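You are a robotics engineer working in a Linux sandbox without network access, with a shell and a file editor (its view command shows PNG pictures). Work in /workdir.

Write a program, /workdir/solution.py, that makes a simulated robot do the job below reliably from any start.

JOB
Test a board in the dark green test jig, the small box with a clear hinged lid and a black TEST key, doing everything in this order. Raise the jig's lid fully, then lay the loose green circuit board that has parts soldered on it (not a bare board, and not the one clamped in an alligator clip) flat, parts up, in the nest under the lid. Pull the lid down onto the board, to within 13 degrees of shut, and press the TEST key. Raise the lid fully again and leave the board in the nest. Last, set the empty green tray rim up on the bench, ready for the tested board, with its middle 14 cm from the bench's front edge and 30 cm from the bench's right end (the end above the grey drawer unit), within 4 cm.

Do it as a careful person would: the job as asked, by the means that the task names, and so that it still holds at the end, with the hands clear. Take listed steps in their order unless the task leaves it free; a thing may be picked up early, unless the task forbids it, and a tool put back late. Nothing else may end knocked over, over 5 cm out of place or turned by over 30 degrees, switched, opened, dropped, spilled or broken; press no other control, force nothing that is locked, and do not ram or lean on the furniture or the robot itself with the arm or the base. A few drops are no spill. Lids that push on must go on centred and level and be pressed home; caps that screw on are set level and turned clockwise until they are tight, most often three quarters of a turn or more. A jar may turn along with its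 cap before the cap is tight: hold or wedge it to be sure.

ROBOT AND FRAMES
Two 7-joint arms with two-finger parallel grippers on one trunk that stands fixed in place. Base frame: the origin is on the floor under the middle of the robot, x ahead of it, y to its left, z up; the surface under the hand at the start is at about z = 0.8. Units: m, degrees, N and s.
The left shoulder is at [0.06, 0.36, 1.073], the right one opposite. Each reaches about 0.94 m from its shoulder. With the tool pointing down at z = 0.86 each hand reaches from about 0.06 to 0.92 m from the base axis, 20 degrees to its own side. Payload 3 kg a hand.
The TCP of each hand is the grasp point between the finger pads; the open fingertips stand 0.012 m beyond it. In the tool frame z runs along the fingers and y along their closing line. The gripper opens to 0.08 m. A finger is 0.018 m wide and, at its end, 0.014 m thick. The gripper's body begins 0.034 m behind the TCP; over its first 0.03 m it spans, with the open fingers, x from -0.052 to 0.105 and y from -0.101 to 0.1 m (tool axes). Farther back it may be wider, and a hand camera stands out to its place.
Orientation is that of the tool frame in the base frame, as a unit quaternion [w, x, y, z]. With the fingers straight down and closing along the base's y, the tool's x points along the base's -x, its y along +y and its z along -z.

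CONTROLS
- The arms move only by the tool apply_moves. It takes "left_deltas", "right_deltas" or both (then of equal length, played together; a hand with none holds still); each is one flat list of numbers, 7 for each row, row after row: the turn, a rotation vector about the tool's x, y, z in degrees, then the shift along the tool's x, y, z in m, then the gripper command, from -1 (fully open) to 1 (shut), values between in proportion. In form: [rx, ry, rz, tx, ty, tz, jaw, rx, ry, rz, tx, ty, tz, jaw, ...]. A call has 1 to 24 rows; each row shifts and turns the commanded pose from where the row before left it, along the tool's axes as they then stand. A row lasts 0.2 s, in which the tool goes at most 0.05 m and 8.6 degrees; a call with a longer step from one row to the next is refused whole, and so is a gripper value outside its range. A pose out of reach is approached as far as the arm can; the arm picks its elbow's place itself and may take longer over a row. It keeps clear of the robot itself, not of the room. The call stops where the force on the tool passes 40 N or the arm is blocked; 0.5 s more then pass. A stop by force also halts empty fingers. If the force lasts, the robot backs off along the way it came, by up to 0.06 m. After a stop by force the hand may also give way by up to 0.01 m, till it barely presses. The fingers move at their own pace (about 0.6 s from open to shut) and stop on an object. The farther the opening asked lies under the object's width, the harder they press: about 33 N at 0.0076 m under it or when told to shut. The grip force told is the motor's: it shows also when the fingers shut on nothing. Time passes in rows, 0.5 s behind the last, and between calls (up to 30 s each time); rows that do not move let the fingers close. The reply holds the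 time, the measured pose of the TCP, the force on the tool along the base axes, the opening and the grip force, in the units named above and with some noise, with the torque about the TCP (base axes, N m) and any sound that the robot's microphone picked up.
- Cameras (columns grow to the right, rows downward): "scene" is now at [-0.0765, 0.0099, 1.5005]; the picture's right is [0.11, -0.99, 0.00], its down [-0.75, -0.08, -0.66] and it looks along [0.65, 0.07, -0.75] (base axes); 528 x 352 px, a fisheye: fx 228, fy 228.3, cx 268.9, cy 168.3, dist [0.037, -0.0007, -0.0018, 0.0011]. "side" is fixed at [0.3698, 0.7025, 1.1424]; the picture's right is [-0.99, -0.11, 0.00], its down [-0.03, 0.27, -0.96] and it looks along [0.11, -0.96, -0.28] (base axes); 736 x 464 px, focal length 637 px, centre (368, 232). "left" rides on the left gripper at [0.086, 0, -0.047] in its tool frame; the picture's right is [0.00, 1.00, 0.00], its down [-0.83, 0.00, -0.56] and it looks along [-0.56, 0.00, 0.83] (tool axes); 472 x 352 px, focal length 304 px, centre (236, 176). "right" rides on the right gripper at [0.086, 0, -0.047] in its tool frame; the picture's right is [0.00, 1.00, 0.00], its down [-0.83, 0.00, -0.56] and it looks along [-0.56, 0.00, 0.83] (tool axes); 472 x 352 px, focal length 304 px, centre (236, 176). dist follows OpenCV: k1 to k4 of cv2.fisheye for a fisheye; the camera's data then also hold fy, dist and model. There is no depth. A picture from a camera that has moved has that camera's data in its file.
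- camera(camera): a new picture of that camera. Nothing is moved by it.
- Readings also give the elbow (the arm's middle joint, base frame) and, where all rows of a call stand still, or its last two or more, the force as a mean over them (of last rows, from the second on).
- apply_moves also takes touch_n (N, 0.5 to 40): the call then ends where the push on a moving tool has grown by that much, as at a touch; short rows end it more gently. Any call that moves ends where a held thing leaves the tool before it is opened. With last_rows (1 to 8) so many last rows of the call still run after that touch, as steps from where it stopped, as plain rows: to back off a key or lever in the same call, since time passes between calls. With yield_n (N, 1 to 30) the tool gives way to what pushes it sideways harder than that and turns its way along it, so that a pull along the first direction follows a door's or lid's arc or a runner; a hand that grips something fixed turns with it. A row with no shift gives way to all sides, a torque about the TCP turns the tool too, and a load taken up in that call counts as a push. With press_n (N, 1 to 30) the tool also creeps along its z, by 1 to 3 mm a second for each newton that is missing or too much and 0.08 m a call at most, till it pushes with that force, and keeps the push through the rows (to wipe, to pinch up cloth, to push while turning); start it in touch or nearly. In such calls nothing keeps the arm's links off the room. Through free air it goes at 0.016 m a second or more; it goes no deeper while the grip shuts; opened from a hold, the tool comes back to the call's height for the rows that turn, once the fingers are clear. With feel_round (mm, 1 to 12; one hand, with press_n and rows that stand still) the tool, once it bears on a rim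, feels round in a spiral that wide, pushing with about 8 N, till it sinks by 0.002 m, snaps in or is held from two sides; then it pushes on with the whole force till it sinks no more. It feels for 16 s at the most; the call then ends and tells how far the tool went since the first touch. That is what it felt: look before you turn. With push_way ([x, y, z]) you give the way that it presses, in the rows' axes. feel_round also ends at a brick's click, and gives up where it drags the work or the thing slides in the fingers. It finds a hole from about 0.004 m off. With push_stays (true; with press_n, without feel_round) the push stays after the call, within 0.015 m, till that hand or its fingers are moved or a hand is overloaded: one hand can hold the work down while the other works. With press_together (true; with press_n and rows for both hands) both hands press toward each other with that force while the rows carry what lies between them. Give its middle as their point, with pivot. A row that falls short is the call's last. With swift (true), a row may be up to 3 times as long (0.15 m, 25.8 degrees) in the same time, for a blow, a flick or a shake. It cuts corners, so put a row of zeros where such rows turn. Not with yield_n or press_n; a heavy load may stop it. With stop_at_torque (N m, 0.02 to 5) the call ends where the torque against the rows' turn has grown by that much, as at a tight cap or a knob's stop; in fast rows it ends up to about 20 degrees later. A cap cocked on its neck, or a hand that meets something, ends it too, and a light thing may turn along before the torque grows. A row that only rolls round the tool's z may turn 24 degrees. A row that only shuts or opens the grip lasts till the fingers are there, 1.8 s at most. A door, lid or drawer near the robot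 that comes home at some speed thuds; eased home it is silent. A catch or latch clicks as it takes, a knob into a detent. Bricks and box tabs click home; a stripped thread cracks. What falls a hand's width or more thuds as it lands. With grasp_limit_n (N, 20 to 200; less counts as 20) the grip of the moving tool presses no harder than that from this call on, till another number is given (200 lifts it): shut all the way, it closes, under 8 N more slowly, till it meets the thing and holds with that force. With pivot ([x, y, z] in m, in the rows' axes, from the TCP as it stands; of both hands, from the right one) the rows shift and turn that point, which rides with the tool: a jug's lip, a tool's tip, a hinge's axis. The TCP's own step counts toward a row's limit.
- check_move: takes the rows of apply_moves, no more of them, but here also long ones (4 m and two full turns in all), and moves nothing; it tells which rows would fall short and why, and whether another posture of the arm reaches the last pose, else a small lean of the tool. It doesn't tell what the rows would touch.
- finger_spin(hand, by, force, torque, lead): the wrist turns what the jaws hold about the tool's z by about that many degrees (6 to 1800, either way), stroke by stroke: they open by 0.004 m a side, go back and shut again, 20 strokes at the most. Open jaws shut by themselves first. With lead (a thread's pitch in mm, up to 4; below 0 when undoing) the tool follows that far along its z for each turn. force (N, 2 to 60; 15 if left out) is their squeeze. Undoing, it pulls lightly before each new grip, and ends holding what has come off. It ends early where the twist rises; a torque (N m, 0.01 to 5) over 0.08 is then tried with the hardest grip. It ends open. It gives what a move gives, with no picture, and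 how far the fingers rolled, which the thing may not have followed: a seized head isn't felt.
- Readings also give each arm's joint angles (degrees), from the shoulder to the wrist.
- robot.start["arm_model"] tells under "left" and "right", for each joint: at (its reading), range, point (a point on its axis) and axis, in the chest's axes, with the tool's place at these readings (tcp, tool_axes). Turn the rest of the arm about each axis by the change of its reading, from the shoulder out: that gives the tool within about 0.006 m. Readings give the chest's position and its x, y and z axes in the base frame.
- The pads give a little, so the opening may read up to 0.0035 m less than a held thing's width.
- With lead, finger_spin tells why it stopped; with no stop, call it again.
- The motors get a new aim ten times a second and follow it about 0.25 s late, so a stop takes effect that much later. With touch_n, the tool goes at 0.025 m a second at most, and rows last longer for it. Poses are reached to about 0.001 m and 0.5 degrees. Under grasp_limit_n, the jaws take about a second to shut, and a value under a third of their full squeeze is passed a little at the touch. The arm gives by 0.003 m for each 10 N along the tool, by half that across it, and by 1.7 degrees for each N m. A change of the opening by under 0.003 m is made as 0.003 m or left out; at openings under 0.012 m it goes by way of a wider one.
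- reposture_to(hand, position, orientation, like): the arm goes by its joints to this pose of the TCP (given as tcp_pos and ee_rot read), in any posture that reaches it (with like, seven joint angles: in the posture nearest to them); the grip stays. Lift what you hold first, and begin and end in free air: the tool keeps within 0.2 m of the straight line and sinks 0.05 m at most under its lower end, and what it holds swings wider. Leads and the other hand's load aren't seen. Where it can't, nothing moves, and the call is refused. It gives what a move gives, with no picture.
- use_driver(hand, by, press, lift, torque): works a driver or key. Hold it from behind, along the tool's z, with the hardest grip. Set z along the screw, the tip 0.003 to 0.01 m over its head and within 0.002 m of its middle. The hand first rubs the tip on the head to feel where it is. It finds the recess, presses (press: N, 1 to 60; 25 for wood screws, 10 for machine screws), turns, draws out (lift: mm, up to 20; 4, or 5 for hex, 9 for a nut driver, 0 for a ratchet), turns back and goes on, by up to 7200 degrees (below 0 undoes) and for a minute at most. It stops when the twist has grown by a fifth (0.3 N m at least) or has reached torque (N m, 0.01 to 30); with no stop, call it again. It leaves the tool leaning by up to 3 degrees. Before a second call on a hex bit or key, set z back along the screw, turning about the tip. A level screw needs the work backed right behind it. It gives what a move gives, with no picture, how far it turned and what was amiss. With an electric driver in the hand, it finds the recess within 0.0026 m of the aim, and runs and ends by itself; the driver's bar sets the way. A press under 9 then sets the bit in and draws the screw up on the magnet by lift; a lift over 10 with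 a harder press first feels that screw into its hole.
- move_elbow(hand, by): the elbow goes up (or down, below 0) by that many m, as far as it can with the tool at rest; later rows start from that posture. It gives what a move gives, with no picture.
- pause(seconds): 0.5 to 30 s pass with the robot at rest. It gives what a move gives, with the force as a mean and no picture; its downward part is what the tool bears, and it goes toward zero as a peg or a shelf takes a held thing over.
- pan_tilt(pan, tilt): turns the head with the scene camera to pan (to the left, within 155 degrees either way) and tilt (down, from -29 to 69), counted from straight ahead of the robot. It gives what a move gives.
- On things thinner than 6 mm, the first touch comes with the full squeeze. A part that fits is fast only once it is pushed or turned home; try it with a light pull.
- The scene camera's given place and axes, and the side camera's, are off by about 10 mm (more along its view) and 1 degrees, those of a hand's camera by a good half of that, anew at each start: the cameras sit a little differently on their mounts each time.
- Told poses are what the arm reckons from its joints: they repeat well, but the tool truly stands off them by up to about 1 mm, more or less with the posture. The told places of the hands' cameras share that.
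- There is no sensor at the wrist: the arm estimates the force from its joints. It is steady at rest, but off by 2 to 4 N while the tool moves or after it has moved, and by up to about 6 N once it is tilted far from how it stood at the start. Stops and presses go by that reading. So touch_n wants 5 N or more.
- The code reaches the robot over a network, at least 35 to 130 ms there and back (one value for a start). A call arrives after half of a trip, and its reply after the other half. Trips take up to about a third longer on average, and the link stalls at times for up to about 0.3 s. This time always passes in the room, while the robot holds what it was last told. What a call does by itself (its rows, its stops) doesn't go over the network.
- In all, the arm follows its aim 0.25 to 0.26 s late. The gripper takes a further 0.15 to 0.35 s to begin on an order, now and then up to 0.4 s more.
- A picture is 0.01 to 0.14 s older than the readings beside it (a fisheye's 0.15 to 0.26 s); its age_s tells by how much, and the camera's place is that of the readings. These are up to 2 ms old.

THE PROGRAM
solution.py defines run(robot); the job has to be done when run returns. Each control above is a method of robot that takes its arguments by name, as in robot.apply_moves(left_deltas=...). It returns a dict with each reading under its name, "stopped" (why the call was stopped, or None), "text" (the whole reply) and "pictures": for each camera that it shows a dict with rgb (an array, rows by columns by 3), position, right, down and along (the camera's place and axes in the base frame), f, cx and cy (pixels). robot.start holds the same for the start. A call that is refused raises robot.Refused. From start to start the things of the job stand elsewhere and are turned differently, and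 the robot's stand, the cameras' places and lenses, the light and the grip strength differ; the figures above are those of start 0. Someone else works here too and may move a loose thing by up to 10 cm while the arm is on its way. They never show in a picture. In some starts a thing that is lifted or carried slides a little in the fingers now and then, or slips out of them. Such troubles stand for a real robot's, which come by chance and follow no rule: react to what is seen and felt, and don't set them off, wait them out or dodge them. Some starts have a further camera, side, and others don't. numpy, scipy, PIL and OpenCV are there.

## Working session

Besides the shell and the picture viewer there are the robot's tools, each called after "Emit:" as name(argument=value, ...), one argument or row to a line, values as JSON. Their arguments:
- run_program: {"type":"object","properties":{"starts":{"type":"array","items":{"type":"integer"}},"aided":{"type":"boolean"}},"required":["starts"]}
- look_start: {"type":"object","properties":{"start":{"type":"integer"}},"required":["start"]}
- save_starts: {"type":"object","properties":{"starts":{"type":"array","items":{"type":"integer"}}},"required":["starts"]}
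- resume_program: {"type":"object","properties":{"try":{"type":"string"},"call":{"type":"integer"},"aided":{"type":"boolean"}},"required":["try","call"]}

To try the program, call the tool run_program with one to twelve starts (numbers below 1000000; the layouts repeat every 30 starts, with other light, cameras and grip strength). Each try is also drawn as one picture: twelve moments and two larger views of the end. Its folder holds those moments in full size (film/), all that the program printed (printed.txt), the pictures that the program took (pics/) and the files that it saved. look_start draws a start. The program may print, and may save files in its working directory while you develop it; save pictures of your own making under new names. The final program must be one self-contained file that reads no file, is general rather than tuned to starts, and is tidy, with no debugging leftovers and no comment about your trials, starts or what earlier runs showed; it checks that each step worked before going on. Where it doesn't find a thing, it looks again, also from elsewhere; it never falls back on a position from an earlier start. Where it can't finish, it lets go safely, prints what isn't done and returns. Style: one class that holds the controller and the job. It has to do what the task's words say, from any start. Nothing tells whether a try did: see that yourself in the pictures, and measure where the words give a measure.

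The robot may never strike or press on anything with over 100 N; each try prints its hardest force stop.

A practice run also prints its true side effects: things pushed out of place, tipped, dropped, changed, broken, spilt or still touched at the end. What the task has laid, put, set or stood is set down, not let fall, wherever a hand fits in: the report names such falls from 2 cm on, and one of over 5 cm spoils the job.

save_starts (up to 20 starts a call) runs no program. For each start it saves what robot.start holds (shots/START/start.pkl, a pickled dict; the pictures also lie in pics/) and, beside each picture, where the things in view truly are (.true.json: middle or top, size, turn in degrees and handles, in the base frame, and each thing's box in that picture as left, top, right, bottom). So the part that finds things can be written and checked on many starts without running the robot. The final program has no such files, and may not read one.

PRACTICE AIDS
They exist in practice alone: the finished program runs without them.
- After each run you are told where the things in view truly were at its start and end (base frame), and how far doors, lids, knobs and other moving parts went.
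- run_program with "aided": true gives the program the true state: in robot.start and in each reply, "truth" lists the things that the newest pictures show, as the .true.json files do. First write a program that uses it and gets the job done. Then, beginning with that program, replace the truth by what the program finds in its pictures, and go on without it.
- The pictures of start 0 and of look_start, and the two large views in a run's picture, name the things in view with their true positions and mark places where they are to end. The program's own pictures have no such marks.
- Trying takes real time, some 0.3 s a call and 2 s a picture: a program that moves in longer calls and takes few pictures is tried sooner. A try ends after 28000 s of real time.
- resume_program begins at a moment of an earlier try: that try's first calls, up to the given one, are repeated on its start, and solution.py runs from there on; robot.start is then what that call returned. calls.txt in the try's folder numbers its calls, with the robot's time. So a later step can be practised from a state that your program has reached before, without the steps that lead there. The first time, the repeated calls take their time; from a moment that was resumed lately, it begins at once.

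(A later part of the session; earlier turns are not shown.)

```bash
cd /workdir && ls && cat build.sh && wc -l dev/p*.py && cat dev/p0_head.py dev/p1_geom.py
```

```text
an.sh
ba.py
base.py
bj.sh
build.sh
c1.py
c10.py
c11.py
c12.py
c13.py
c14.py
c15.py
c2.py
c3.py
c4.py
c5.py
c6.py
c7.py
c8.py
c9.py
dev
exp.py
hm.py
lg.sh
m.py
mont.py
mounts.pkl
mounts2.pkl
pics
pr.sh
runs
shots
sm.sh
solution.py
start0
t1.py
tab.py
v
xb.sh
#!/bin/bash
cd /workdir
if [ "$1" = final ]; then cat dev/p[0-9]*.py > solution.py; else cat dev/p[0-9]*.py dev/z_debug.py > solution.py; fi
python -c "import ast;ast.parse(open('/workdir/solution.py').read())" && python -c "import runpy;runpy.run_path('/workdir/solution.py')" && echo built
  109 dev/p0_head.py
   95 dev/p1_geom.py
  194 dev/p2_vision.py
  150 dev/p3_room.py
  601 dev/p4_job.py
 1149 total
"""Tests a circuit board in the test jig, then sets the pass tray ready.

Everything is found in the hand cameras' pictures by matching small box models. The board's
surroundings leave no room for the grasp that fits into the jig, so the board is first laid
on free bench by one grasp and then taken by its USB socket into the nest.
"""
from itertools import combinations, product
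from types import SimpleNamespace

import cv2
import numpy as np
from scipy import ndimage
from scipy.optimize import least_squares
from scipy.spatial.transform import Rotation

MM = 0.001
BENCH_Z = 0.8
FLIGHT_Z = BENCH_Z + 0.16
DOWN = np.diag([-1.0, 1.0, -1.0])
SIDE = {"left": 1, "right": -1}
OTHER = {"left": "right", "right": "left"}
SHOULDER = np.array([0.06, 0.36])

# The hand, in tool axes; boxes are x, y and z ranges in mm.
FULLY_OPEN = 0.08
CAMERA_AT = np.array([86, 0, -47]) * MM
CAMERA_PITCH = 55.8
PAD_CORNERS = np.array([[9.0, -38.15, 10.05], [9.0, 38.15, 10.05]]) * MM
HAND_BOXES = [
    (-22, 22, -101, 101, -60, -34),
    (-32, 32, -101, 101, -100, -60),
    (-52, -22, -18, 18, -85, -43),
    (22, 85, -8, 8, -85, -58),
    (84, 112, -15, 15, -85, -47),
]

# Things as coloured boxes, drawn in this order.
BLACK, GREY, WHITE, PALE = (35, 32, 32), (135, 135, 120), (215, 215, 210), (185, 175, 150)

# The board: x toward its slide switch, y toward its USB socket, z up from its underside.
BOARD = [
    ((-11.4, 11.4, -17.6, 17.6, 0, 1), (22, 85, 48)),
    ((-10, -1, -9.3, -6.3, 1, 1.4), GREY),
    ((-6.5, -1, -6.3, 7.5, 1, 1.4), (90, 110, 85)),
    ((-10, -6.5, -6.3, 7.5, 1, 1.4), (65, 80, 60)),
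    ((1, 10.4, -9.3, -7.9, 1, 1.4), GREY),
    ((8, 10.4, -7.9, -4.7, 1, 1.4), GREY),
    ((1.3, 6, 11, 15, 1, 1.3), (95, 135, 105)),
    ((0, 6.8, -6.5, 0, 1, 1.2), GREY),
    ((0.9, 5.9, -5.8, -0.8, 1, 1.9), BLACK),
    ((-0.4, 10, -14.9, -12.5, 1, 2), PALE),
    ((7, 9.8, 12.4, 15.7, 1, 2.3), PALE),
    ((-9.8, -0.9, 10.7, 18, 1, 4.2), (105, 92, 80)),
    ((12, 16.2, 5.6, 7.2, 1.5, 3), BLACK),
    ((8.4, 12, 1, 9, 1, 3.4), WHITE),
]
SOCKET_Y = 14.35 * MM

# The jig: origin on its top in the middle of the nest, x toward the hinge.
FENCES = [
    ((-16.3, -12.3, -12, 12, 0, 3.2), PALE),
    ((12.3, 16.3, -14, 0, 0, 3.2), PALE),
    ((-8.2, 8.2, -22.5, -18.5, 0, 3.2), PALE),
    ((-8.2, 8.2, 18.5, 22.5, 0, 3.2), PALE),
]
JIG = [
    ((-64.5, 40.5, -53, 53, -39, 0), (50, 56, 24)),
    ((-65, -65, -10, 41, -28, -10), BLACK),
    ((-65, -65, -6, 37, -24, -14), (170, 340, 350)),
    ((-64.5, 40.5, -53, 53, 0, 0), (45, 80, 58)),
    ((-60.3, -55.2, -35, 36, 0, 0), GREY),
    ((-7, 7.5, 30.5, 35.5, 0, 0), GREY),
    ((31, 40, -35, -30, 0, 14), BLACK),
    ((31, 40, 30, 35, 0, 14), BLACK),
] + FENCES
JIG_TOP = BENCH_Z + 39 * MM
OPEN_JIG = [(-67, 43, -55, 55, 0, 0), (-18, 18, -24, 24, 0, 3), (39, 62, -36, 36, 0, 92)]
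BESIDE_JIG = [(-140, -65, -90, 90, 0, 0), (40, 110, -90, 90, 0, 0),
              (-65, 40, -130, -52, 0, 0), (-65, 40, 52, 130, 0, 0)]
SEAT = np.array([0, 0, 2]) * MM
SEATED = (0.5, 1.3, 1.5, 1.7)  # mm off the nest's middle, by how often the board was bedded in
HINGE = np.array([36, 0, 12]) * MM
KEY = np.array([-68, -35, -17]) * MM
DISPLAY = np.array([-65, 15.5, -19]) * MM
LID_OPEN = 100

TRAY = [((-50, 50, -35, 35, 0, 14), (30, 125, 40)), ((-47, 47, -32, 32, 14, 14), (22, 100, 30))]
TRAY_FROM_CORNER = np.array([0.14, 0.30, 0.0])

# What to search for: the level it is drawn on, limits to its red and blue against its green
# (log ratios), the area of such a patch, and the least score of a match.
A_JIG = SimpleNamespace(model=JIG, z=JIG_TOP, reds=(-0.15, -0.03), blue=1, cm2=(10, 250), score=0.55)
A_BOARD = SimpleNamespace(model=BOARD, z=BENCH_Z + 2 * MM, reds=(-0.15, 0, 0.12), blue=-0.05,
                          cm2=(2, 16), score=0.56)
A_TRAY = SimpleNamespace(model=TRAY, z=BENCH_Z, reds=(-0.15,), blue=-0.05, cm2=(30, 130), score=0.72)

# The mapped part of the bench.
MAP_MIDDLE, MAP_HALF, CELL = np.array([0.56, 0.0]), np.array([0.36, 0.56]), 2 * MM

# Camera places (x, y, pitch) for a first survey, and more for what that doesn't show.
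SURVEY_Z = 1.14
SURVEY = {
    "right": [(0.44, -0.26, 70), (0.36, -0.08, 70), (0.50, -0.10, 74)],
    "left": [(0.36, 0.34, 70), (0.40, 0.14, 70), (0.50, 0.25, 72)],
}
WIDER_SURVEY = {
    "right": [(0.30, -0.25, 80), (0.30, 0.0, 80), (0.54, -0.36, 66), (0.52, 0.04, 66)],
    "left": [(0.30, 0.22, 80), (0.50, 0.05, 68), (0.55, 0.36, 68), (0.42, 0.50, 68)],
}


# Geometry. A pose is x, y, z, then yaw, tilt and roll in degrees from pointing straight down.

def about(axis, degrees):
    return Rotation.from_euler(axis, degrees, degrees=True).as_matrix()


def wrap(degrees, period=360):
    return (degrees + period / 2) % period - period / 2


def frame(at, yaw):
    """A level frame: its origin and its turn about the vertical."""
    return SimpleNamespace(at=np.array(at, float), yaw=float(wrap(yaw)), axes=about("z", yaw))


def placed(base, points):
    return base.at + np.asarray(points) @ base.axes.T


def within(base, points):
    return (np.asarray(points) - base.at) @ base.axes


def apart(a, b):
    return float(np.linalg.norm(np.asarray(a)[:2] - np.asarray(b)[:2]))


def corners(box):
    return np.array(list(product(box[0:2], box[2:4], box[4:6]))) * MM


def lattice(box):
    """Points all through a box, 6 mm apart at the most."""
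    ranges = [np.linspace(a, b, int(abs(b - a) / 6) + 2) for a, b in zip(box[::2], box[1::2])]
    return np.array(list(product(*ranges))) * MM


def attitude(pose):
    return Rotation.from_euler("ZYX", pose[3:], degrees=True).as_matrix() @ DOWN


def pose_with(tool_point, at, yaw, tilt, roll=0):
    """The pose that brings a point of the tool to a place."""
    pose = np.array([0, 0, 0, wrap(yaw), tilt, roll], float)
    pose[:3] = at - attitude(pose) @ tool_point
    return pose


def tip_at(at, yaw, tilt):
    """The pose that brings the fingertips' lowest edge to a place."""
    return pose_with(np.array([9 if tilt < 0 else -9, 0, 12]) * MM, at, yaw, tilt)


def looking_at(target, distance, yaw, pitch):
    eye = target - distance * (about("z", yaw) @ about("y", pitch))[:, 0]
    return pose_with(CAMERA_AT, eye, yaw, pitch - CAMERA_PITCH)


def shifted(pose, by):
    return pose + np.r_[by, 0, 0, 0]


def raised(pose, by):
    return shifted(pose, [0, 0, by])


def carried(pose, thing, goal):
    """The pose that brings a thing, held at the given pose, to a goal."""
    yaw = wrap(pose[3] + goal.yaw - thing.yaw)
    return np.r_[placed(goal, within(thing, pose[:3])), yaw, pose[4:]]


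def subdivide(way, step, turn=7.5):
    poses = [way[0]]
    for start, end in zip(way, way[1:]):
        change = np.abs(end - start)
        count = max(1, int(np.ceil(max(np.linalg.norm(change[:3]) / step, change[3:].sum() / turn))))
        poses.extend(np.linspace(start, end, count + 1)[1:])
    return poses


def deltas(poses, opening):
    """The rows of apply_moves that lead through some poses."""
    rows = []
    for start, end in zip(poses, poses[1:]):
        back = attitude(start).T
        turn = Rotation.from_matrix(back @ attitude(end)).as_rotvec(degrees=True)
        rows.append([*turn, *back @ (end - start)[:3], 1 - 2 * opening / FULLY_OPEN])
    return np.array(rows)


def lid_tab(jig, angle, radius):
    return placed(jig, HINGE + about("y", angle) @ [-radius, 0, 3 * MM])
```

```bash
cd /workdir && cat dev/p4_job.py
```

```text
class BoardTest:
    """The controller of both arms and the job. A step that can't be done raises RuntimeError."""

    def __init__(self, robot):
        self.robot = robot
        self.readings = dict(robot.start)
        self.openings = {hand: FULLY_OPEN for hand in SIDE}
        self.postures = {hand: list(robot.start[f"{hand}_joint angles"]) for hand in SIDE}
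        self.mounts = {hand: np.zeros(6) for hand in SIDE}
        self.shots = {hand: [] for hand in SIDE}
        self.views = []
        self.loaded = None
        self.jig = self.tray = self.room = self.bare = None
        for hand in SIDE:
            self.shoot(hand)

    def run(self):
        steps = [
            ("find the test jig", self.find_jig),
            ("raise the lid", self.open_jig),
            ("lay the board in the nest", self.load_jig),
            ("pull the lid down", lambda: self.swing_lid(0)),
            ("press the TEST key", self.press_key),
            ("raise the lid again, the board left in the nest", self.reopen_jig),
            ("set the tray ready", self.set_tray),
        ]
        for index, (_, step) in enumerate(steps):
            try:
                step()
            except (RuntimeError, self.robot.Refused) as trouble:
                print(f"Stopped: {trouble}. Not done: {'; '.join(name for name, _ in steps[index:])}.")
                break
        else:
            print("The board is tested and lies in the open jig; the tray stands ready.")
        self.withdraw()

    # Controller

    def call(self, control, **arguments):
        reply = getattr(self.robot, control)(**arguments)
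        self.readings.update(reply)
        return reply

    def pose(self, hand):
        w, x, y, z = self.readings[f"{hand}_ee_rot"]
        turn = Rotation.from_quat([x, y, z, w]) * Rotation.from_matrix(DOWN)
        return np.r_[self.readings[f"{hand}_tcp_pos"], turn.as_euler("ZYX", degrees=True)]

    def opening(self, hand):
        return self.readings[f"{hand}_opening"]

    def move(self, hand, *way, step=0.045, **options):
        """Leads a hand from its measured pose through some poses; tells why it stopped, if it did."""
        rows = deltas(subdivide([self.pose(hand), *way], step), self.openings[hand])
        for first in range(0, len(rows), 24):
            options[f"{hand}_deltas"] = rows[first:first + 24].ravel().tolist()
            stopped = self.call("apply_moves", **options)["stopped"]
            if stopped:
                return stopped
        return None

    def settle(self, hand, pose, tolerance=0.5 * MM):
        """Takes out, sideways, what the arm's friction left of the way to a pose."""
        for _ in range(8):
            here = self.pose(hand)
            error = (pose - here) * [1, 1, 0, 1, 0, 0]
            if apart(pose, here) < tolerance and abs(error[3]) < 0.7 or self.move(hand, here + 0.7 * error):
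                break

    def grip(self, hand, opening, **options):
        self.openings[hand] = opening
        self.move(hand, self.pose(hand), **options)

    def touch_down(self, hand, z, depth):
        """Sinks past a height till the hand or its load touches; tells how far over it, or None."""
        here = self.pose(hand)
        stopped = self.move(hand, raised(here, z - depth - here[2]), step=MM, touch_n=5)
        return self.pose(hand)[2] - z if stopped else None

    def in_reach(self, hand, *way):
        self.park(OTHER[hand])
        rows = deltas(subdivide([self.pose(hand), *way], 1.0, 90), self.openings[hand])
        try:
            reply = self.robot.check_move(**{f"{hand}_deltas": rows.ravel().tolist()})
        except self.robot.Refused:
            return False
        return "every row is in reach" in reply["text"]

    def way_over(self, hand, pose):
        """Up, across over all that stands about the work, and down to a pose."""
        start = self.pose(hand)
        level = max(start[2], pose[2], FLIGHT_Z)
        return raised(start, level - start[2]), raised(pose, level - pose[2]), pose

    def fly(self, hand, pose):
        """Goes to a pose over the work; tells whether it got there."""
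        for attempt in range(3):
            way, here = self.way_over(hand, pose), self.pose(hand)
            if attempt and apart(here, pose) < 0.02:
                way = way[2:]
            elif attempt and here[2] > FLIGHT_Z:
                way = way[1:]
            stopped = self.move(hand, *way)
            error = np.abs(self.pose(hand) - pose)
            if not stopped and error[:3].max() < 6 * MM and error[3:].max() < 3:
                return True
        return False

    def travel(self, hand, pose, opening):
        """Clears the other hand away, then goes to a pose with the fingers at an opening."""
        self.park(OTHER[hand])
        self.openings[hand] = opening
        return self.fly(hand, pose)

    def unwind(self, hand):
        """Brings an arm, high over the bench, back to the posture that it began in."""
        if abs(self.readings[f"{hand}_joint angles"][2] - self.postures[hand][2]) > 25:
            try:
                self.call("reposture_to", hand=hand, position=self.readings[f"{hand}_tcp_pos"],
                          orientation=self.readings[f"{hand}_ee_rot"], like=self.postures[hand])
            except self.robot.Refused:
                pass

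    def park(self, hand):
        home = np.array([0.40, SIDE[hand] * 0.48, 1.10, 0, 0, 0])
        if np.linalg.norm((self.pose(hand) - home)[:3]) > 0.02:
            self.fly(hand, home)
            self.unwind(hand)

    def withdraw(self):
        """Sets down what a hand may still hold, and takes both hands clear."""
        if self.loaded:
            hand, opening = self.loaded
            self.touch_down(hand, self.pose(hand)[2], 0.08)
            self.release(hand, opening)
        for hand in SIDE:
            self.park(hand)

    def release(self, hand, opening):
        self.grip(hand, opening, grasp_limit_n=200)
        self.loaded = None
        self.move(hand, raised(self.pose(hand), 0.03), step=0.015)

    # Looking

    def shoot(self, hand):
        """A hand camera's picture; the first few with open fingers also tell how the camera sits."""
        picture = self.call("camera", camera=hand)["pictures"][hand]
        axes = Rotation.from_matrix(np.c_[picture["right"], picture["down"], picture["along"]])
        pose = self.pose(hand)
        shot = SimpleNamespace(
            rgb=np.ascontiguousarray(picture["rgb"], np.uint8), tcp=pose[:3], tool=attitude(pose),
            eye=pose[:3] + attitude(pose) @ CAMERA_AT, axes=axes.as_matrix(), f=picture["f"],
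            centre=np.array([picture["cx"], picture["cy"]]) - 0.5, opening=self.opening(hand))
        if shot.opening > FULLY_OPEN - MM and len(self.shots[hand]) < 9:
            self.shots[hand].append(shot)
            if len(self.shots[hand]) > 3:
                self.mounts[hand] = fit_mount(self.shots[hand], self.mounts[hand])
        return shot

    def look(self, hand, pose=None):
        if pose is not None:
            self.travel(hand, pose, FULLY_OPEN)
        return mounted(self.shoot(hand), self.mounts[hand])

    def look_down(self, hand, target, distance):
        """A view of a spot from as steeply above as the arm reaches with ease."""
        for pitch in (72, 60, 50):
            pose = looking_at(target, distance, 0, pitch)
            if self.in_reach(hand, *self.way_over(hand, pose)):
                break
        return self.look(hand, pose)

    def survey(self, hand, places):
        shots = []
        for x, y, pitch in places:
            self.travel(hand, pose_with(CAMERA_AT, [x, y, SURVEY_Z], 0, pitch - CAMERA_PITCH), FULLY_OPEN)
            shots.append(self.shoot(hand))
        views = [mounted(shot, self.mounts[hand]) for shot in shots]
        self.views += views
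        return views

    # The jig

    def find_jig(self):
        for places in (SURVEY, WIDER_SURVEY):
            fits = sightings(self.survey("right", places["right"]), A_JIG)
            if fits:
                self.jig = fits[0]
                return
        raise RuntimeError("the jig isn't to be seen")

    def inspect_jig(self):
        """Measures where the jig, which slides easily, now stands; gives the view."""
        for height, reach, span in ((0.20, 0.025, 12), (0.28, 0.12, 60), (0.20, 0.025, 12)):
            eye = placed(self.jig, [-0.055, 0, height])
            view = self.look("right", pose_with(CAMERA_AT, eye, self.jig.yaw, 69 - CAMERA_PITCH))
            fit = locate(view, JIG, self.jig, reach, span)
            if fit.score > 0.5:
                moved, self.jig = apart(fit.at, self.jig.at), fit
                if height < 0.25 and moved < 0.02:
                    return view
        raise RuntimeError("the jig isn't where it was")

    def pinch_tab(self):
        """Holds the lid's tab so lightly that it can turn between the pads; tells whether it is held."""
        for opening in (22.7 * MM, 21.9 * MM, 21.1 * MM):
            self.grip("right", opening)
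            if self.readings["right_finger_force"] > 4:
                return True
            self.grip("right", 0.03)
        return False

    def swing_lid(self, goal):
        """Takes the lid by its tab to an end of its arc; gives the view that shows it there."""
        def at(angle):
            tab = lid_tab(self.jig, angle, radius + MM * angle / LID_OPEN)
            return pose_with(np.array([-4, 0, 8]) * MM, tab, self.jig.yaw, -22)

        radius = 77 * MM
        for attempt in range(6):
            view = self.inspect_jig()
            angle = lid_angle(view, self.jig)
            if angle is not None and (angle >= goal - 3 if goal else angle <= 4):
                return view
            if angle is None:
                angle = goal if attempt % 2 else LID_OPEN - goal
            start, end = np.clip(angle, 0, LID_OPEN), max(goal + 1, 3)
            clear = self.jig.axes @ [-0.01, 0, 0.03]
            if not self.travel("right", shifted(at(start), clear), 0.04):
                continue
            self.move("right", shifted(at(start), clear / 4), step=0.01, touch_n=10)
            if self.move("right", at(start), step=2 * MM, touch_n=8):
                radius += 1.5 * MM
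            else:
                self.settle("right", at(start), 0.8 * MM)
                if self.pinch_tab():
                    count = int(abs(end - start) / 5) + 2
                    self.move("right", *map(at, np.linspace(start, end, count)[1:]))
                self.grip("right", 0.04)
            self.move("right", shifted(self.pose("right"), clear), step=0.02)
        raise RuntimeError("the lid doesn't follow")

    def press_key(self):
        """Pushes forward and down at once: that keeps the light jig from sliding away."""
        def at(ahead, up):
            spot = placed(self.jig, KEY + np.array([ahead, 0, up]) * MM)
            return pose_with(np.array([-9, 0, 12]) * MM, spot, self.jig.yaw, -12)

        def display(margin):
            self.travel("right", at(-10, 18), 0.0)
            return display_text(self.look("right"), self.jig, margin)

        before = display(0)
        for depth in (5, 6, 7, 9):
            self.move("right", at(-6, 2), step=5 * MM)
            self.settle("right", at(-6, 2), 0.8 * MM)
            self.move("right", at(-1, 2), at(depth, -3), step=2 * MM)
            self.move("right", at(-10, -2), at(-12, 8), step=8 * MM)
            self.call("pause", seconds=4)
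            self.swing_lid(0)
            if cv2.matchTemplate(display(6 * MM), before, cv2.TM_CCOEFF_NORMED).max() < 0.75:
                return
        raise RuntimeError("the display doesn't answer the key")

    def open_jig(self):
        """Raises the lid fully; gives the board, if it lies on the jig."""
        return self.board_on_jig(self.swing_lid(LID_OPEN))

    def reopen_jig(self):
        board = self.open_jig()
        if board is None or not self.seated(board, SEATED[-1] * MM + 0.2 * MM):
            self.seat_board(board or self.seat())

    # The board

    def seat(self):
        return frame(placed(self.jig, SEAT), self.jig.yaw)

    def fences(self):
        return [placed(self.jig, corners(box)) for box, _ in FENCES]

    def board_on_jig(self, view):
        """The board, if a view shows it on the jig; measures the nest in the same view."""
        ignored = self.fences() + [placed(self.jig, corners(box)) for box in BESIDE_JIG]
        board = locate(view, BOARD, self.seat(), 0.012, 18, ignored)
        if board.score < 0.45:
            board = locate(view, BOARD, frame(placed(self.jig, [-0.012, 0, MM]), 0), 0.045, 180, ignored)
        covers = [placed(board, corners((-11.8, 12, -18, 18.2, 0, 2)))] if board.score > 0.45 else []
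        nest = match(view, FENCES, self.jig, 3 * MM, [0], 0.2 * MM, covers)
        if nest.score > 0.4:
            self.jig = nest
        return board if covers else None

    def seated(self, board, play):
        """Whether the board lies between the fences."""
        ends = within(self.jig, placed(board, [[0, -0.01, 0], [0, 0.01, 0]]))
        return np.abs(ends[:, :2] - [[0, -0.01], [0, 0.01]]).max() < play

    def find_board(self):
        """The loose board with parts: unlike a clamped one, all views put it at one place."""
        fits = []
        for hand, places in (("left", SURVEY), ("left", WIDER_SURVEY), ("right", SURVEY),
                             ("right", WIDER_SURVEY)):
            fits += sightings(self.survey(hand, places[hand]), A_BOARD)
            for first, second in combinations(fits, 2):
                if apart(first.eye, second.eye) > 0.08 and apart(first.at, second.at) < 8 * MM:
                    return first
        raise RuntimeError("the board isn't to be seen")

    def refind_board(self, hand, last):
        """The board from close by, where it was last or wherever it has got to."""
        for distance in (0.19, 0.32, 0.19):
            if hand == "right" and apart(last.at, self.jig.at) < 0.09:
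                view = self.inspect_jig()
                board = self.board_on_jig(view)
                if board:
                    return board
                last = frame([*last.at[:2], BENCH_Z], last.yaw)
            view = self.look_down(hand, last.at, distance)
            fits = [locate(view, BOARD, last, 0.015, 12)]
            if fits[0].score < A_BOARD.score:
                fits = [locate(view, BOARD, last, 0.05, 180)]
                fits += sightings([view], A_BOARD)
            best = max(fits, key=lambda fit: fit.score)
            if best.score > A_BOARD.score:
                if distance < 0.25 and apart(best.at, last.at) < 0.04:
                    return best
                last = best
        return None

    def map_room(self, board):
        """Maps what stands round the board from several sides, and where the bench is bare."""
        for yaw, pitch, distance in ((-50, 58, 0.38), (0, 76, 0.30), (50, 62, 0.33), (80, 42, 0.36)):
            pose = looking_at(board.at + [0.02, 0, 0], distance, yaw, pitch)
            if self.in_reach("left", *self.way_over("left", pose)):
                self.views.append(self.look("left", pose))
        self.room = heights(self.views)
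        paint(self.room, board, (-20, 22, -26, 26, 0, 0), BENCH_Z)
        self.tray = next(iter(sightings(self.views, A_TRAY)), None)
        if self.tray:
            paint(self.room, self.tray, (-65, 65, -50, 50, 0, 0), BENCH_Z)
        wood = np.any([on_map(view, BENCH_Z, is_wood(view.rgb) * unhidden(view)) for view in self.views], 0)
        paint(wood.view(np.uint8), self.jig, OPEN_JIG[0], 0)
        self.bare = ndimage.distance_transform_edt(ndimage.binary_closing(wood)) * CELL

    def terrain(self):
        """The map with the open jig drawn in where it now stands."""
        chart = self.room.copy()
        paint(chart, self.jig, (-110, 110, -100, 90, 0, 0), BENCH_Z)
        for box in OPEN_JIG:
            paint(chart, self.jig, box, JIG_TOP + box[5] * MM)
        return chart

    def near_enough(self, hand, place, distance):
        return apart(place, SHOULDER * [1, SIDE[hand]]) < distance

    def resting_place(self, hand, board, grasp):
        """Where on bare bench a hand can lay the board for the right hand to take its socket."""
        chart = self.terrain()
        roomy = self.bare > 0.035
        roomy[np.arange(len(roomy)) % 5 > 0] = roomy[:, np.arange(roomy.shape[1]) % 5 > 0] = False
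        places = [place for place in spots(roomy, BENCH_Z) if self.near_enough("right", place, 0.71)
                  and place[0] < self.jig.at[0] - 0.1 and lookup(self.bare, [place - [0.04, 0, 0]])[0] > 0.02]
        wrist = wrap(self.jig.yaw + grasp.turn)
        askew = np.clip(wrist, -90, 90) - wrist
        if abs(askew) > 45:
            return None
        points = hand_points(grasp.opening)
        for place in sorted(places, key=lambda place: apart(place, board.at))[:150]:
            rest = frame(place, self.jig.yaw + askew)
            poses = (carried(grasp.pose, board, rest), board_grasps(rest)[0].pose)
            if min(clearance(chart, shifted(pose, [0.01, 0, 0]), points) for pose in poses) > 8 * MM:
                return rest
        return None

    def plan_grasp(self, board, hands, failed):
        """The clearest grasp in reach, with its hand and with where it brings the board."""
        chart, options = self.terrain(), []
        for rank, grasp in enumerate(board_grasps(board)):
            room = min(clearance(chart, grasp.pose, hand_points(grasp.opening)), 8 * MM)
            merit = room - 0.2 * MM * rank - sum(
                (3 if way == grasp.way else 1) * MM for way in failed if way[0] == grasp.kind)
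            for hand in hands:
                if self.near_enough(hand, board.at, 0.82) and abs(grasp.pose[3]) < 150:
                    direct = hand == "right" and grasp.kind == "socket" and grasp.turn == 0
                    handy = 0.1 * MM * (SIDE[hand] * board.at[1] > 0)
                    options.append((merit + handy + 4 * MM * direct, hand, direct, grasp))
        for _, hand, direct, grasp in sorted(options, key=lambda option: -option[0]):
            goal = self.seat() if direct else self.resting_place(hand, board, grasp)
            if goal is None:
                continue
            if self.in_reach(hand, *self.way_over(hand, grasp.pose), carried(grasp.pose, board, goal)):
                return SimpleNamespace(**vars(grasp), hand=hand, direct=direct, goal=goal)
        raise RuntimeError("no grasp reaches the board")

    def pick_board(self, board, grasp, doubts):
        """Pinches the board; gives how it then lies, or None if it has moved or isn't held."""
        hand, seen = grasp.hand, board
        self.travel(hand, raised(grasp.pose, 0.09), grasp.opening)
        if self.move(hand, raised(grasp.pose, 0.022), step=0.01, touch_n=12):
            return None
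        close = locate(self.look(hand), BOARD, seen, 8 * MM, 6, self.fences())
        at, miss = triangulate(seen, close)
        if close.score > 0.3 and miss < 2.5 * MM and abs(at[2] - seen.at[2]) < 6 * MM:
            board = frame(at, seen.yaw)
        elif doubts:
            return None
        pose = carried(grasp.pose, seen, board)
        if self.move(hand, raised(pose, 5 * MM), step=0.01):
            return None
        self.settle(hand, pose)
        over = self.touch_down(hand, pose[2], 5 * MM)
        if over is None or over > (3.5 if doubts else 7) * MM:
            return None
        if grasp.press:
            self.move(hand, raised(self.pose(hand), -grasp.press))
        self.grip(hand, grasp.squeeze, **({} if grasp.squeeze else {"grasp_limit_n": 20}))
        if not self.holds(hand, grasp.width):
            self.release(hand, grasp.opening)
            return None
        self.loaded = hand, grasp.opening
        held = self.pose(hand)
        board = frame(board.at, held[3] - grasp.turn)
        squared = within(board, held[:3] + attitude(held) @ [0, 0, 12 * MM])
        if grasp.kind == "socket":
            return frame(placed(board, [0, squared[1] - SOCKET_Y, 0]), board.yaw)
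        return frame(placed(board, [squared[0], 0, 0]), board.yaw)

    def holds(self, hand, width):
        return abs(self.opening(hand) - width) < 1.8 * MM and self.readings[f"{hand}_finger_force"] > 5

    def carry(self, hand, goal, load):
        """Carries low, over bare bench where it can, rising only for what is in the way."""
        chart, start = self.terrain(), self.pose(hand)
        body = hand_points(self.opening(hand))
        routes = [[start, goal]]
        for lane in self.jig.at[0] - np.arange(0.10, 0.23, 0.015):
            routes.append([start, np.r_[lane, start[1:]], np.r_[lane, goal[1:]], goal])
        best = None
        for route in routes:
            poses = np.array(subdivide(route, 0.012))
            under = [pose[:3] + load @ attitude(pose).T for pose in poses]
            floor = np.array([BENCH_Z + 17 * MM - points[:, 2].min() for points in under])
            need = [6 * MM - clearance(chart, pose, np.vstack([body, load])) for pose in poses]
            lift = np.maximum(need, floor) - floor
            poses[:, 2] = ndimage.maximum_filter1d(poses[:, 2] + floor + lift, 3, mode="nearest")
            clutter = [np.clip(1 - lookup(self.bare, points).min() / 0.015, 0, 1) for points in under]
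            cost = np.sum(1 + 2 * np.array(clutter) + lift / 0.008)
            if best is None or cost < best[0]:
                best = cost, poses
        poses = best[1]
        return self.move(hand, raised(start, poses[0, 2] - start[2]), *poses[1:], step=0.015)

    def shed(self, hand, grasp):
        """Lets the board go, and feels whether it has stayed behind: it can cling to a finger."""
        low = self.pose(hand)
        for _ in range(4):
            self.grip(hand, grasp.opening)
            self.move(hand, raised(low, 9 * MM), step=2 * MM)
            self.grip(hand, grasp.squeeze)
            if not self.holds(hand, grasp.width):
                break
            self.move(hand, raised(low, MM), step=3 * MM)
        self.release(hand, grasp.opening)

    def put_board(self, board, grasp):
        """Brings the held board to its goal; gives where it is then to be looked for."""
        hand, held = grasp.hand, self.pose(grasp.hand)
        load = (placed(board, lattice((-13, 17, -19, 19, 0, 0))) - held[:3]) @ attitude(held)
        pose = carried(held, board, grasp.goal)
        stopped = self.carry(hand, raised(pose, 8 * MM), load)
        if not stopped and not self.move(hand, raised(pose, 4 * MM), step=4 * MM, touch_n=8):
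            self.settle(hand, pose, 0.5 * MM if grasp.direct else 2 * MM)
        if self.holds(hand, grasp.width):
            self.touch_down(hand, pose[2], 0.05 if stopped else -MM)
        here = self.pose(hand)
        self.shed(hand, grasp)
        middle = here[:3] + attitude(here) @ attitude(held).T @ (board.at - held[:3])
        return frame([*middle[:2], BENCH_Z], board.yaw + here[3] - held[3])

    def load_jig(self):
        board = self.find_board()
        self.map_room(board)
        self.seat_board(board)

    def bed_board(self, board):
        """Draws the board round the nest's middle with a fingertip, so that it drops off any fence."""
        pose = pose_with(np.array([9, 14, 12]) * MM, placed(board, [-2 * MM, 0, MM]), self.jig.yaw, -19, -8)
        self.travel("right", raised(pose, 0.03), 0.0)
        self.move("right", raised(pose, 6 * MM), step=8 * MM)
        self.settle("right", pose, MM)
        over = self.touch_down("right", pose[2], 5 * MM)
        if over is not None and over < 5 * MM:
            pressed = raised(self.pose("right"), -1.3 * MM)
            middle = shifted(pressed, self.seat().at - board.at)
            circle = [shifted(middle, about("z", turn) @ [2 * MM, 0, 0]) for turn in range(0, 361, 45)]
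            self.move("right", pressed, middle, *circle, middle, raised(middle, 6 * MM), step=2 * MM)
        self.move("right", raised(self.pose("right"), 0.03), step=0.01)

    def seat_board(self, board):
        failed, rubs = [], 0
        for _ in range(18):
            on_jig = apart(board.at, self.jig.at) < 0.09
            hand = "right" if on_jig else self.plan_grasp(board, SIDE, failed).hand
            seen = self.refind_board(hand, board)
            if seen is None:
                board = self.find_board()
                continue
            moved, board = apart(seen.at, board.at) > 0.01, seen
            if moved:
                failed = []
                if not on_jig:
                    continue
            if board.at[2] > JIG_TOP:
                if self.seated(board, SEATED[rubs] * MM):
                    return
                square = abs(wrap(board.yaw - self.jig.yaw)) < 10 and apart(board.at, self.jig.at) < 0.015
                if rubs < 3 and square or len(failed) > 1:
                    self.bed_board(board)
                    failed, rubs = [], min(rubs + 1, 3)
                    continue
            grasp = self.plan_grasp(board, [hand], failed)
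            held = self.pick_board(board, grasp, len(failed) < 2)
            if held is None:
                failed.append(grasp.way)
            else:
                board, failed, rubs = self.put_board(held, grasp), [], 0
        raise RuntimeError("the board doesn't get into the nest")

    # The tray

    def find_corner(self):
        corner = frame([0.3, -0.45, BENCH_Z], 0)
        for _ in range(5):
            over = placed(corner, [0.06, 0.07, 0])
            found, whole = bench_corner(self.look("right", looking_at(over, 0.33, 0, 84)))
            if found is None:
                corner = frame(placed(corner, [0.05, 0.1, 0]), 0)
            elif whole and apart(found.at, corner.at) < 0.08:
                return found
            else:
                corner = found
        raise RuntimeError("the bench's front right corner isn't to be seen")

    def find_tray(self, last):
        """The tray from close by, where it was last or wherever it has got to."""
        for places in (None, None, SURVEY, None, WIDER_SURVEY, None):
            if places:
                views = self.survey("right", places["right"])
            elif last is not None:
                views = [self.look_down("right", last.at, 0.27)]
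            else:
                continue
            fits = sightings(views, A_TRAY)
            if fits and not places and apart(fits[0].at, last.at) < 0.05:
                return fits[0]
            last = fits[0] if fits else None
        raise RuntimeError("the tray isn't to be seen")

    def set_tray(self):
        goal = placed(self.find_corner(), TRAY_FROM_CORNER)
        tray, chart, opening, wall = self.tray, self.terrain(), 0.025, 2.5 * MM
        for _ in range(8):
            tray = self.find_tray(tray)
            if apart(tray.at, goal) < 0.012:
                return
            ready = frame(goal, tray.yaw)

            def merit(pose):
                room = min(clearance(chart, end, hand_points(opening))
                           for end in (pose, carried(pose, tray, ready)))
                return min(room, 0.012) - abs(pose[3]) * 5e-5 - apart(pose, SHOULDER * [1, -1]) * 0.005

            pose = max(tray_grasps(tray), key=merit)
            self.travel("right", raised(pose, 0.09), opening)
            if self.move("right", raised(pose, 0.04), step=0.01, touch_n=12):
                continue
            close = locate(self.look("right"), TRAY, tray, 0.012, 6)
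            if close.score < 0.5 or apart(close.at, tray.at) > 6 * MM:
                continue
            if self.move("right", pose, step=4 * MM, touch_n=6) and self.pose("right")[2] > pose[2] + 2 * MM:
                continue
            self.grip("right", 0.0, grasp_limit_n=20)
            if self.holds("right", wall):
                self.loaded = "right", opening
                held = self.pose("right")
                load = (placed(tray, lattice(TRAY[0][0][:4] + (0, 0))) - held[:3]) @ attitude(held)
                down = carried(held, tray, ready)
                self.carry("right", down, load)
                if self.holds("right", wall):
                    self.touch_down("right", down[2], 5 * MM)
                tray = frame([*(tray.at + (self.pose("right") - held)[:3])[:2], BENCH_Z], tray.yaw)
            self.release("right", opening)
        raise RuntimeError("the tray doesn't get to its place")


def run(robot):
    BoardTest(robot).run()
```

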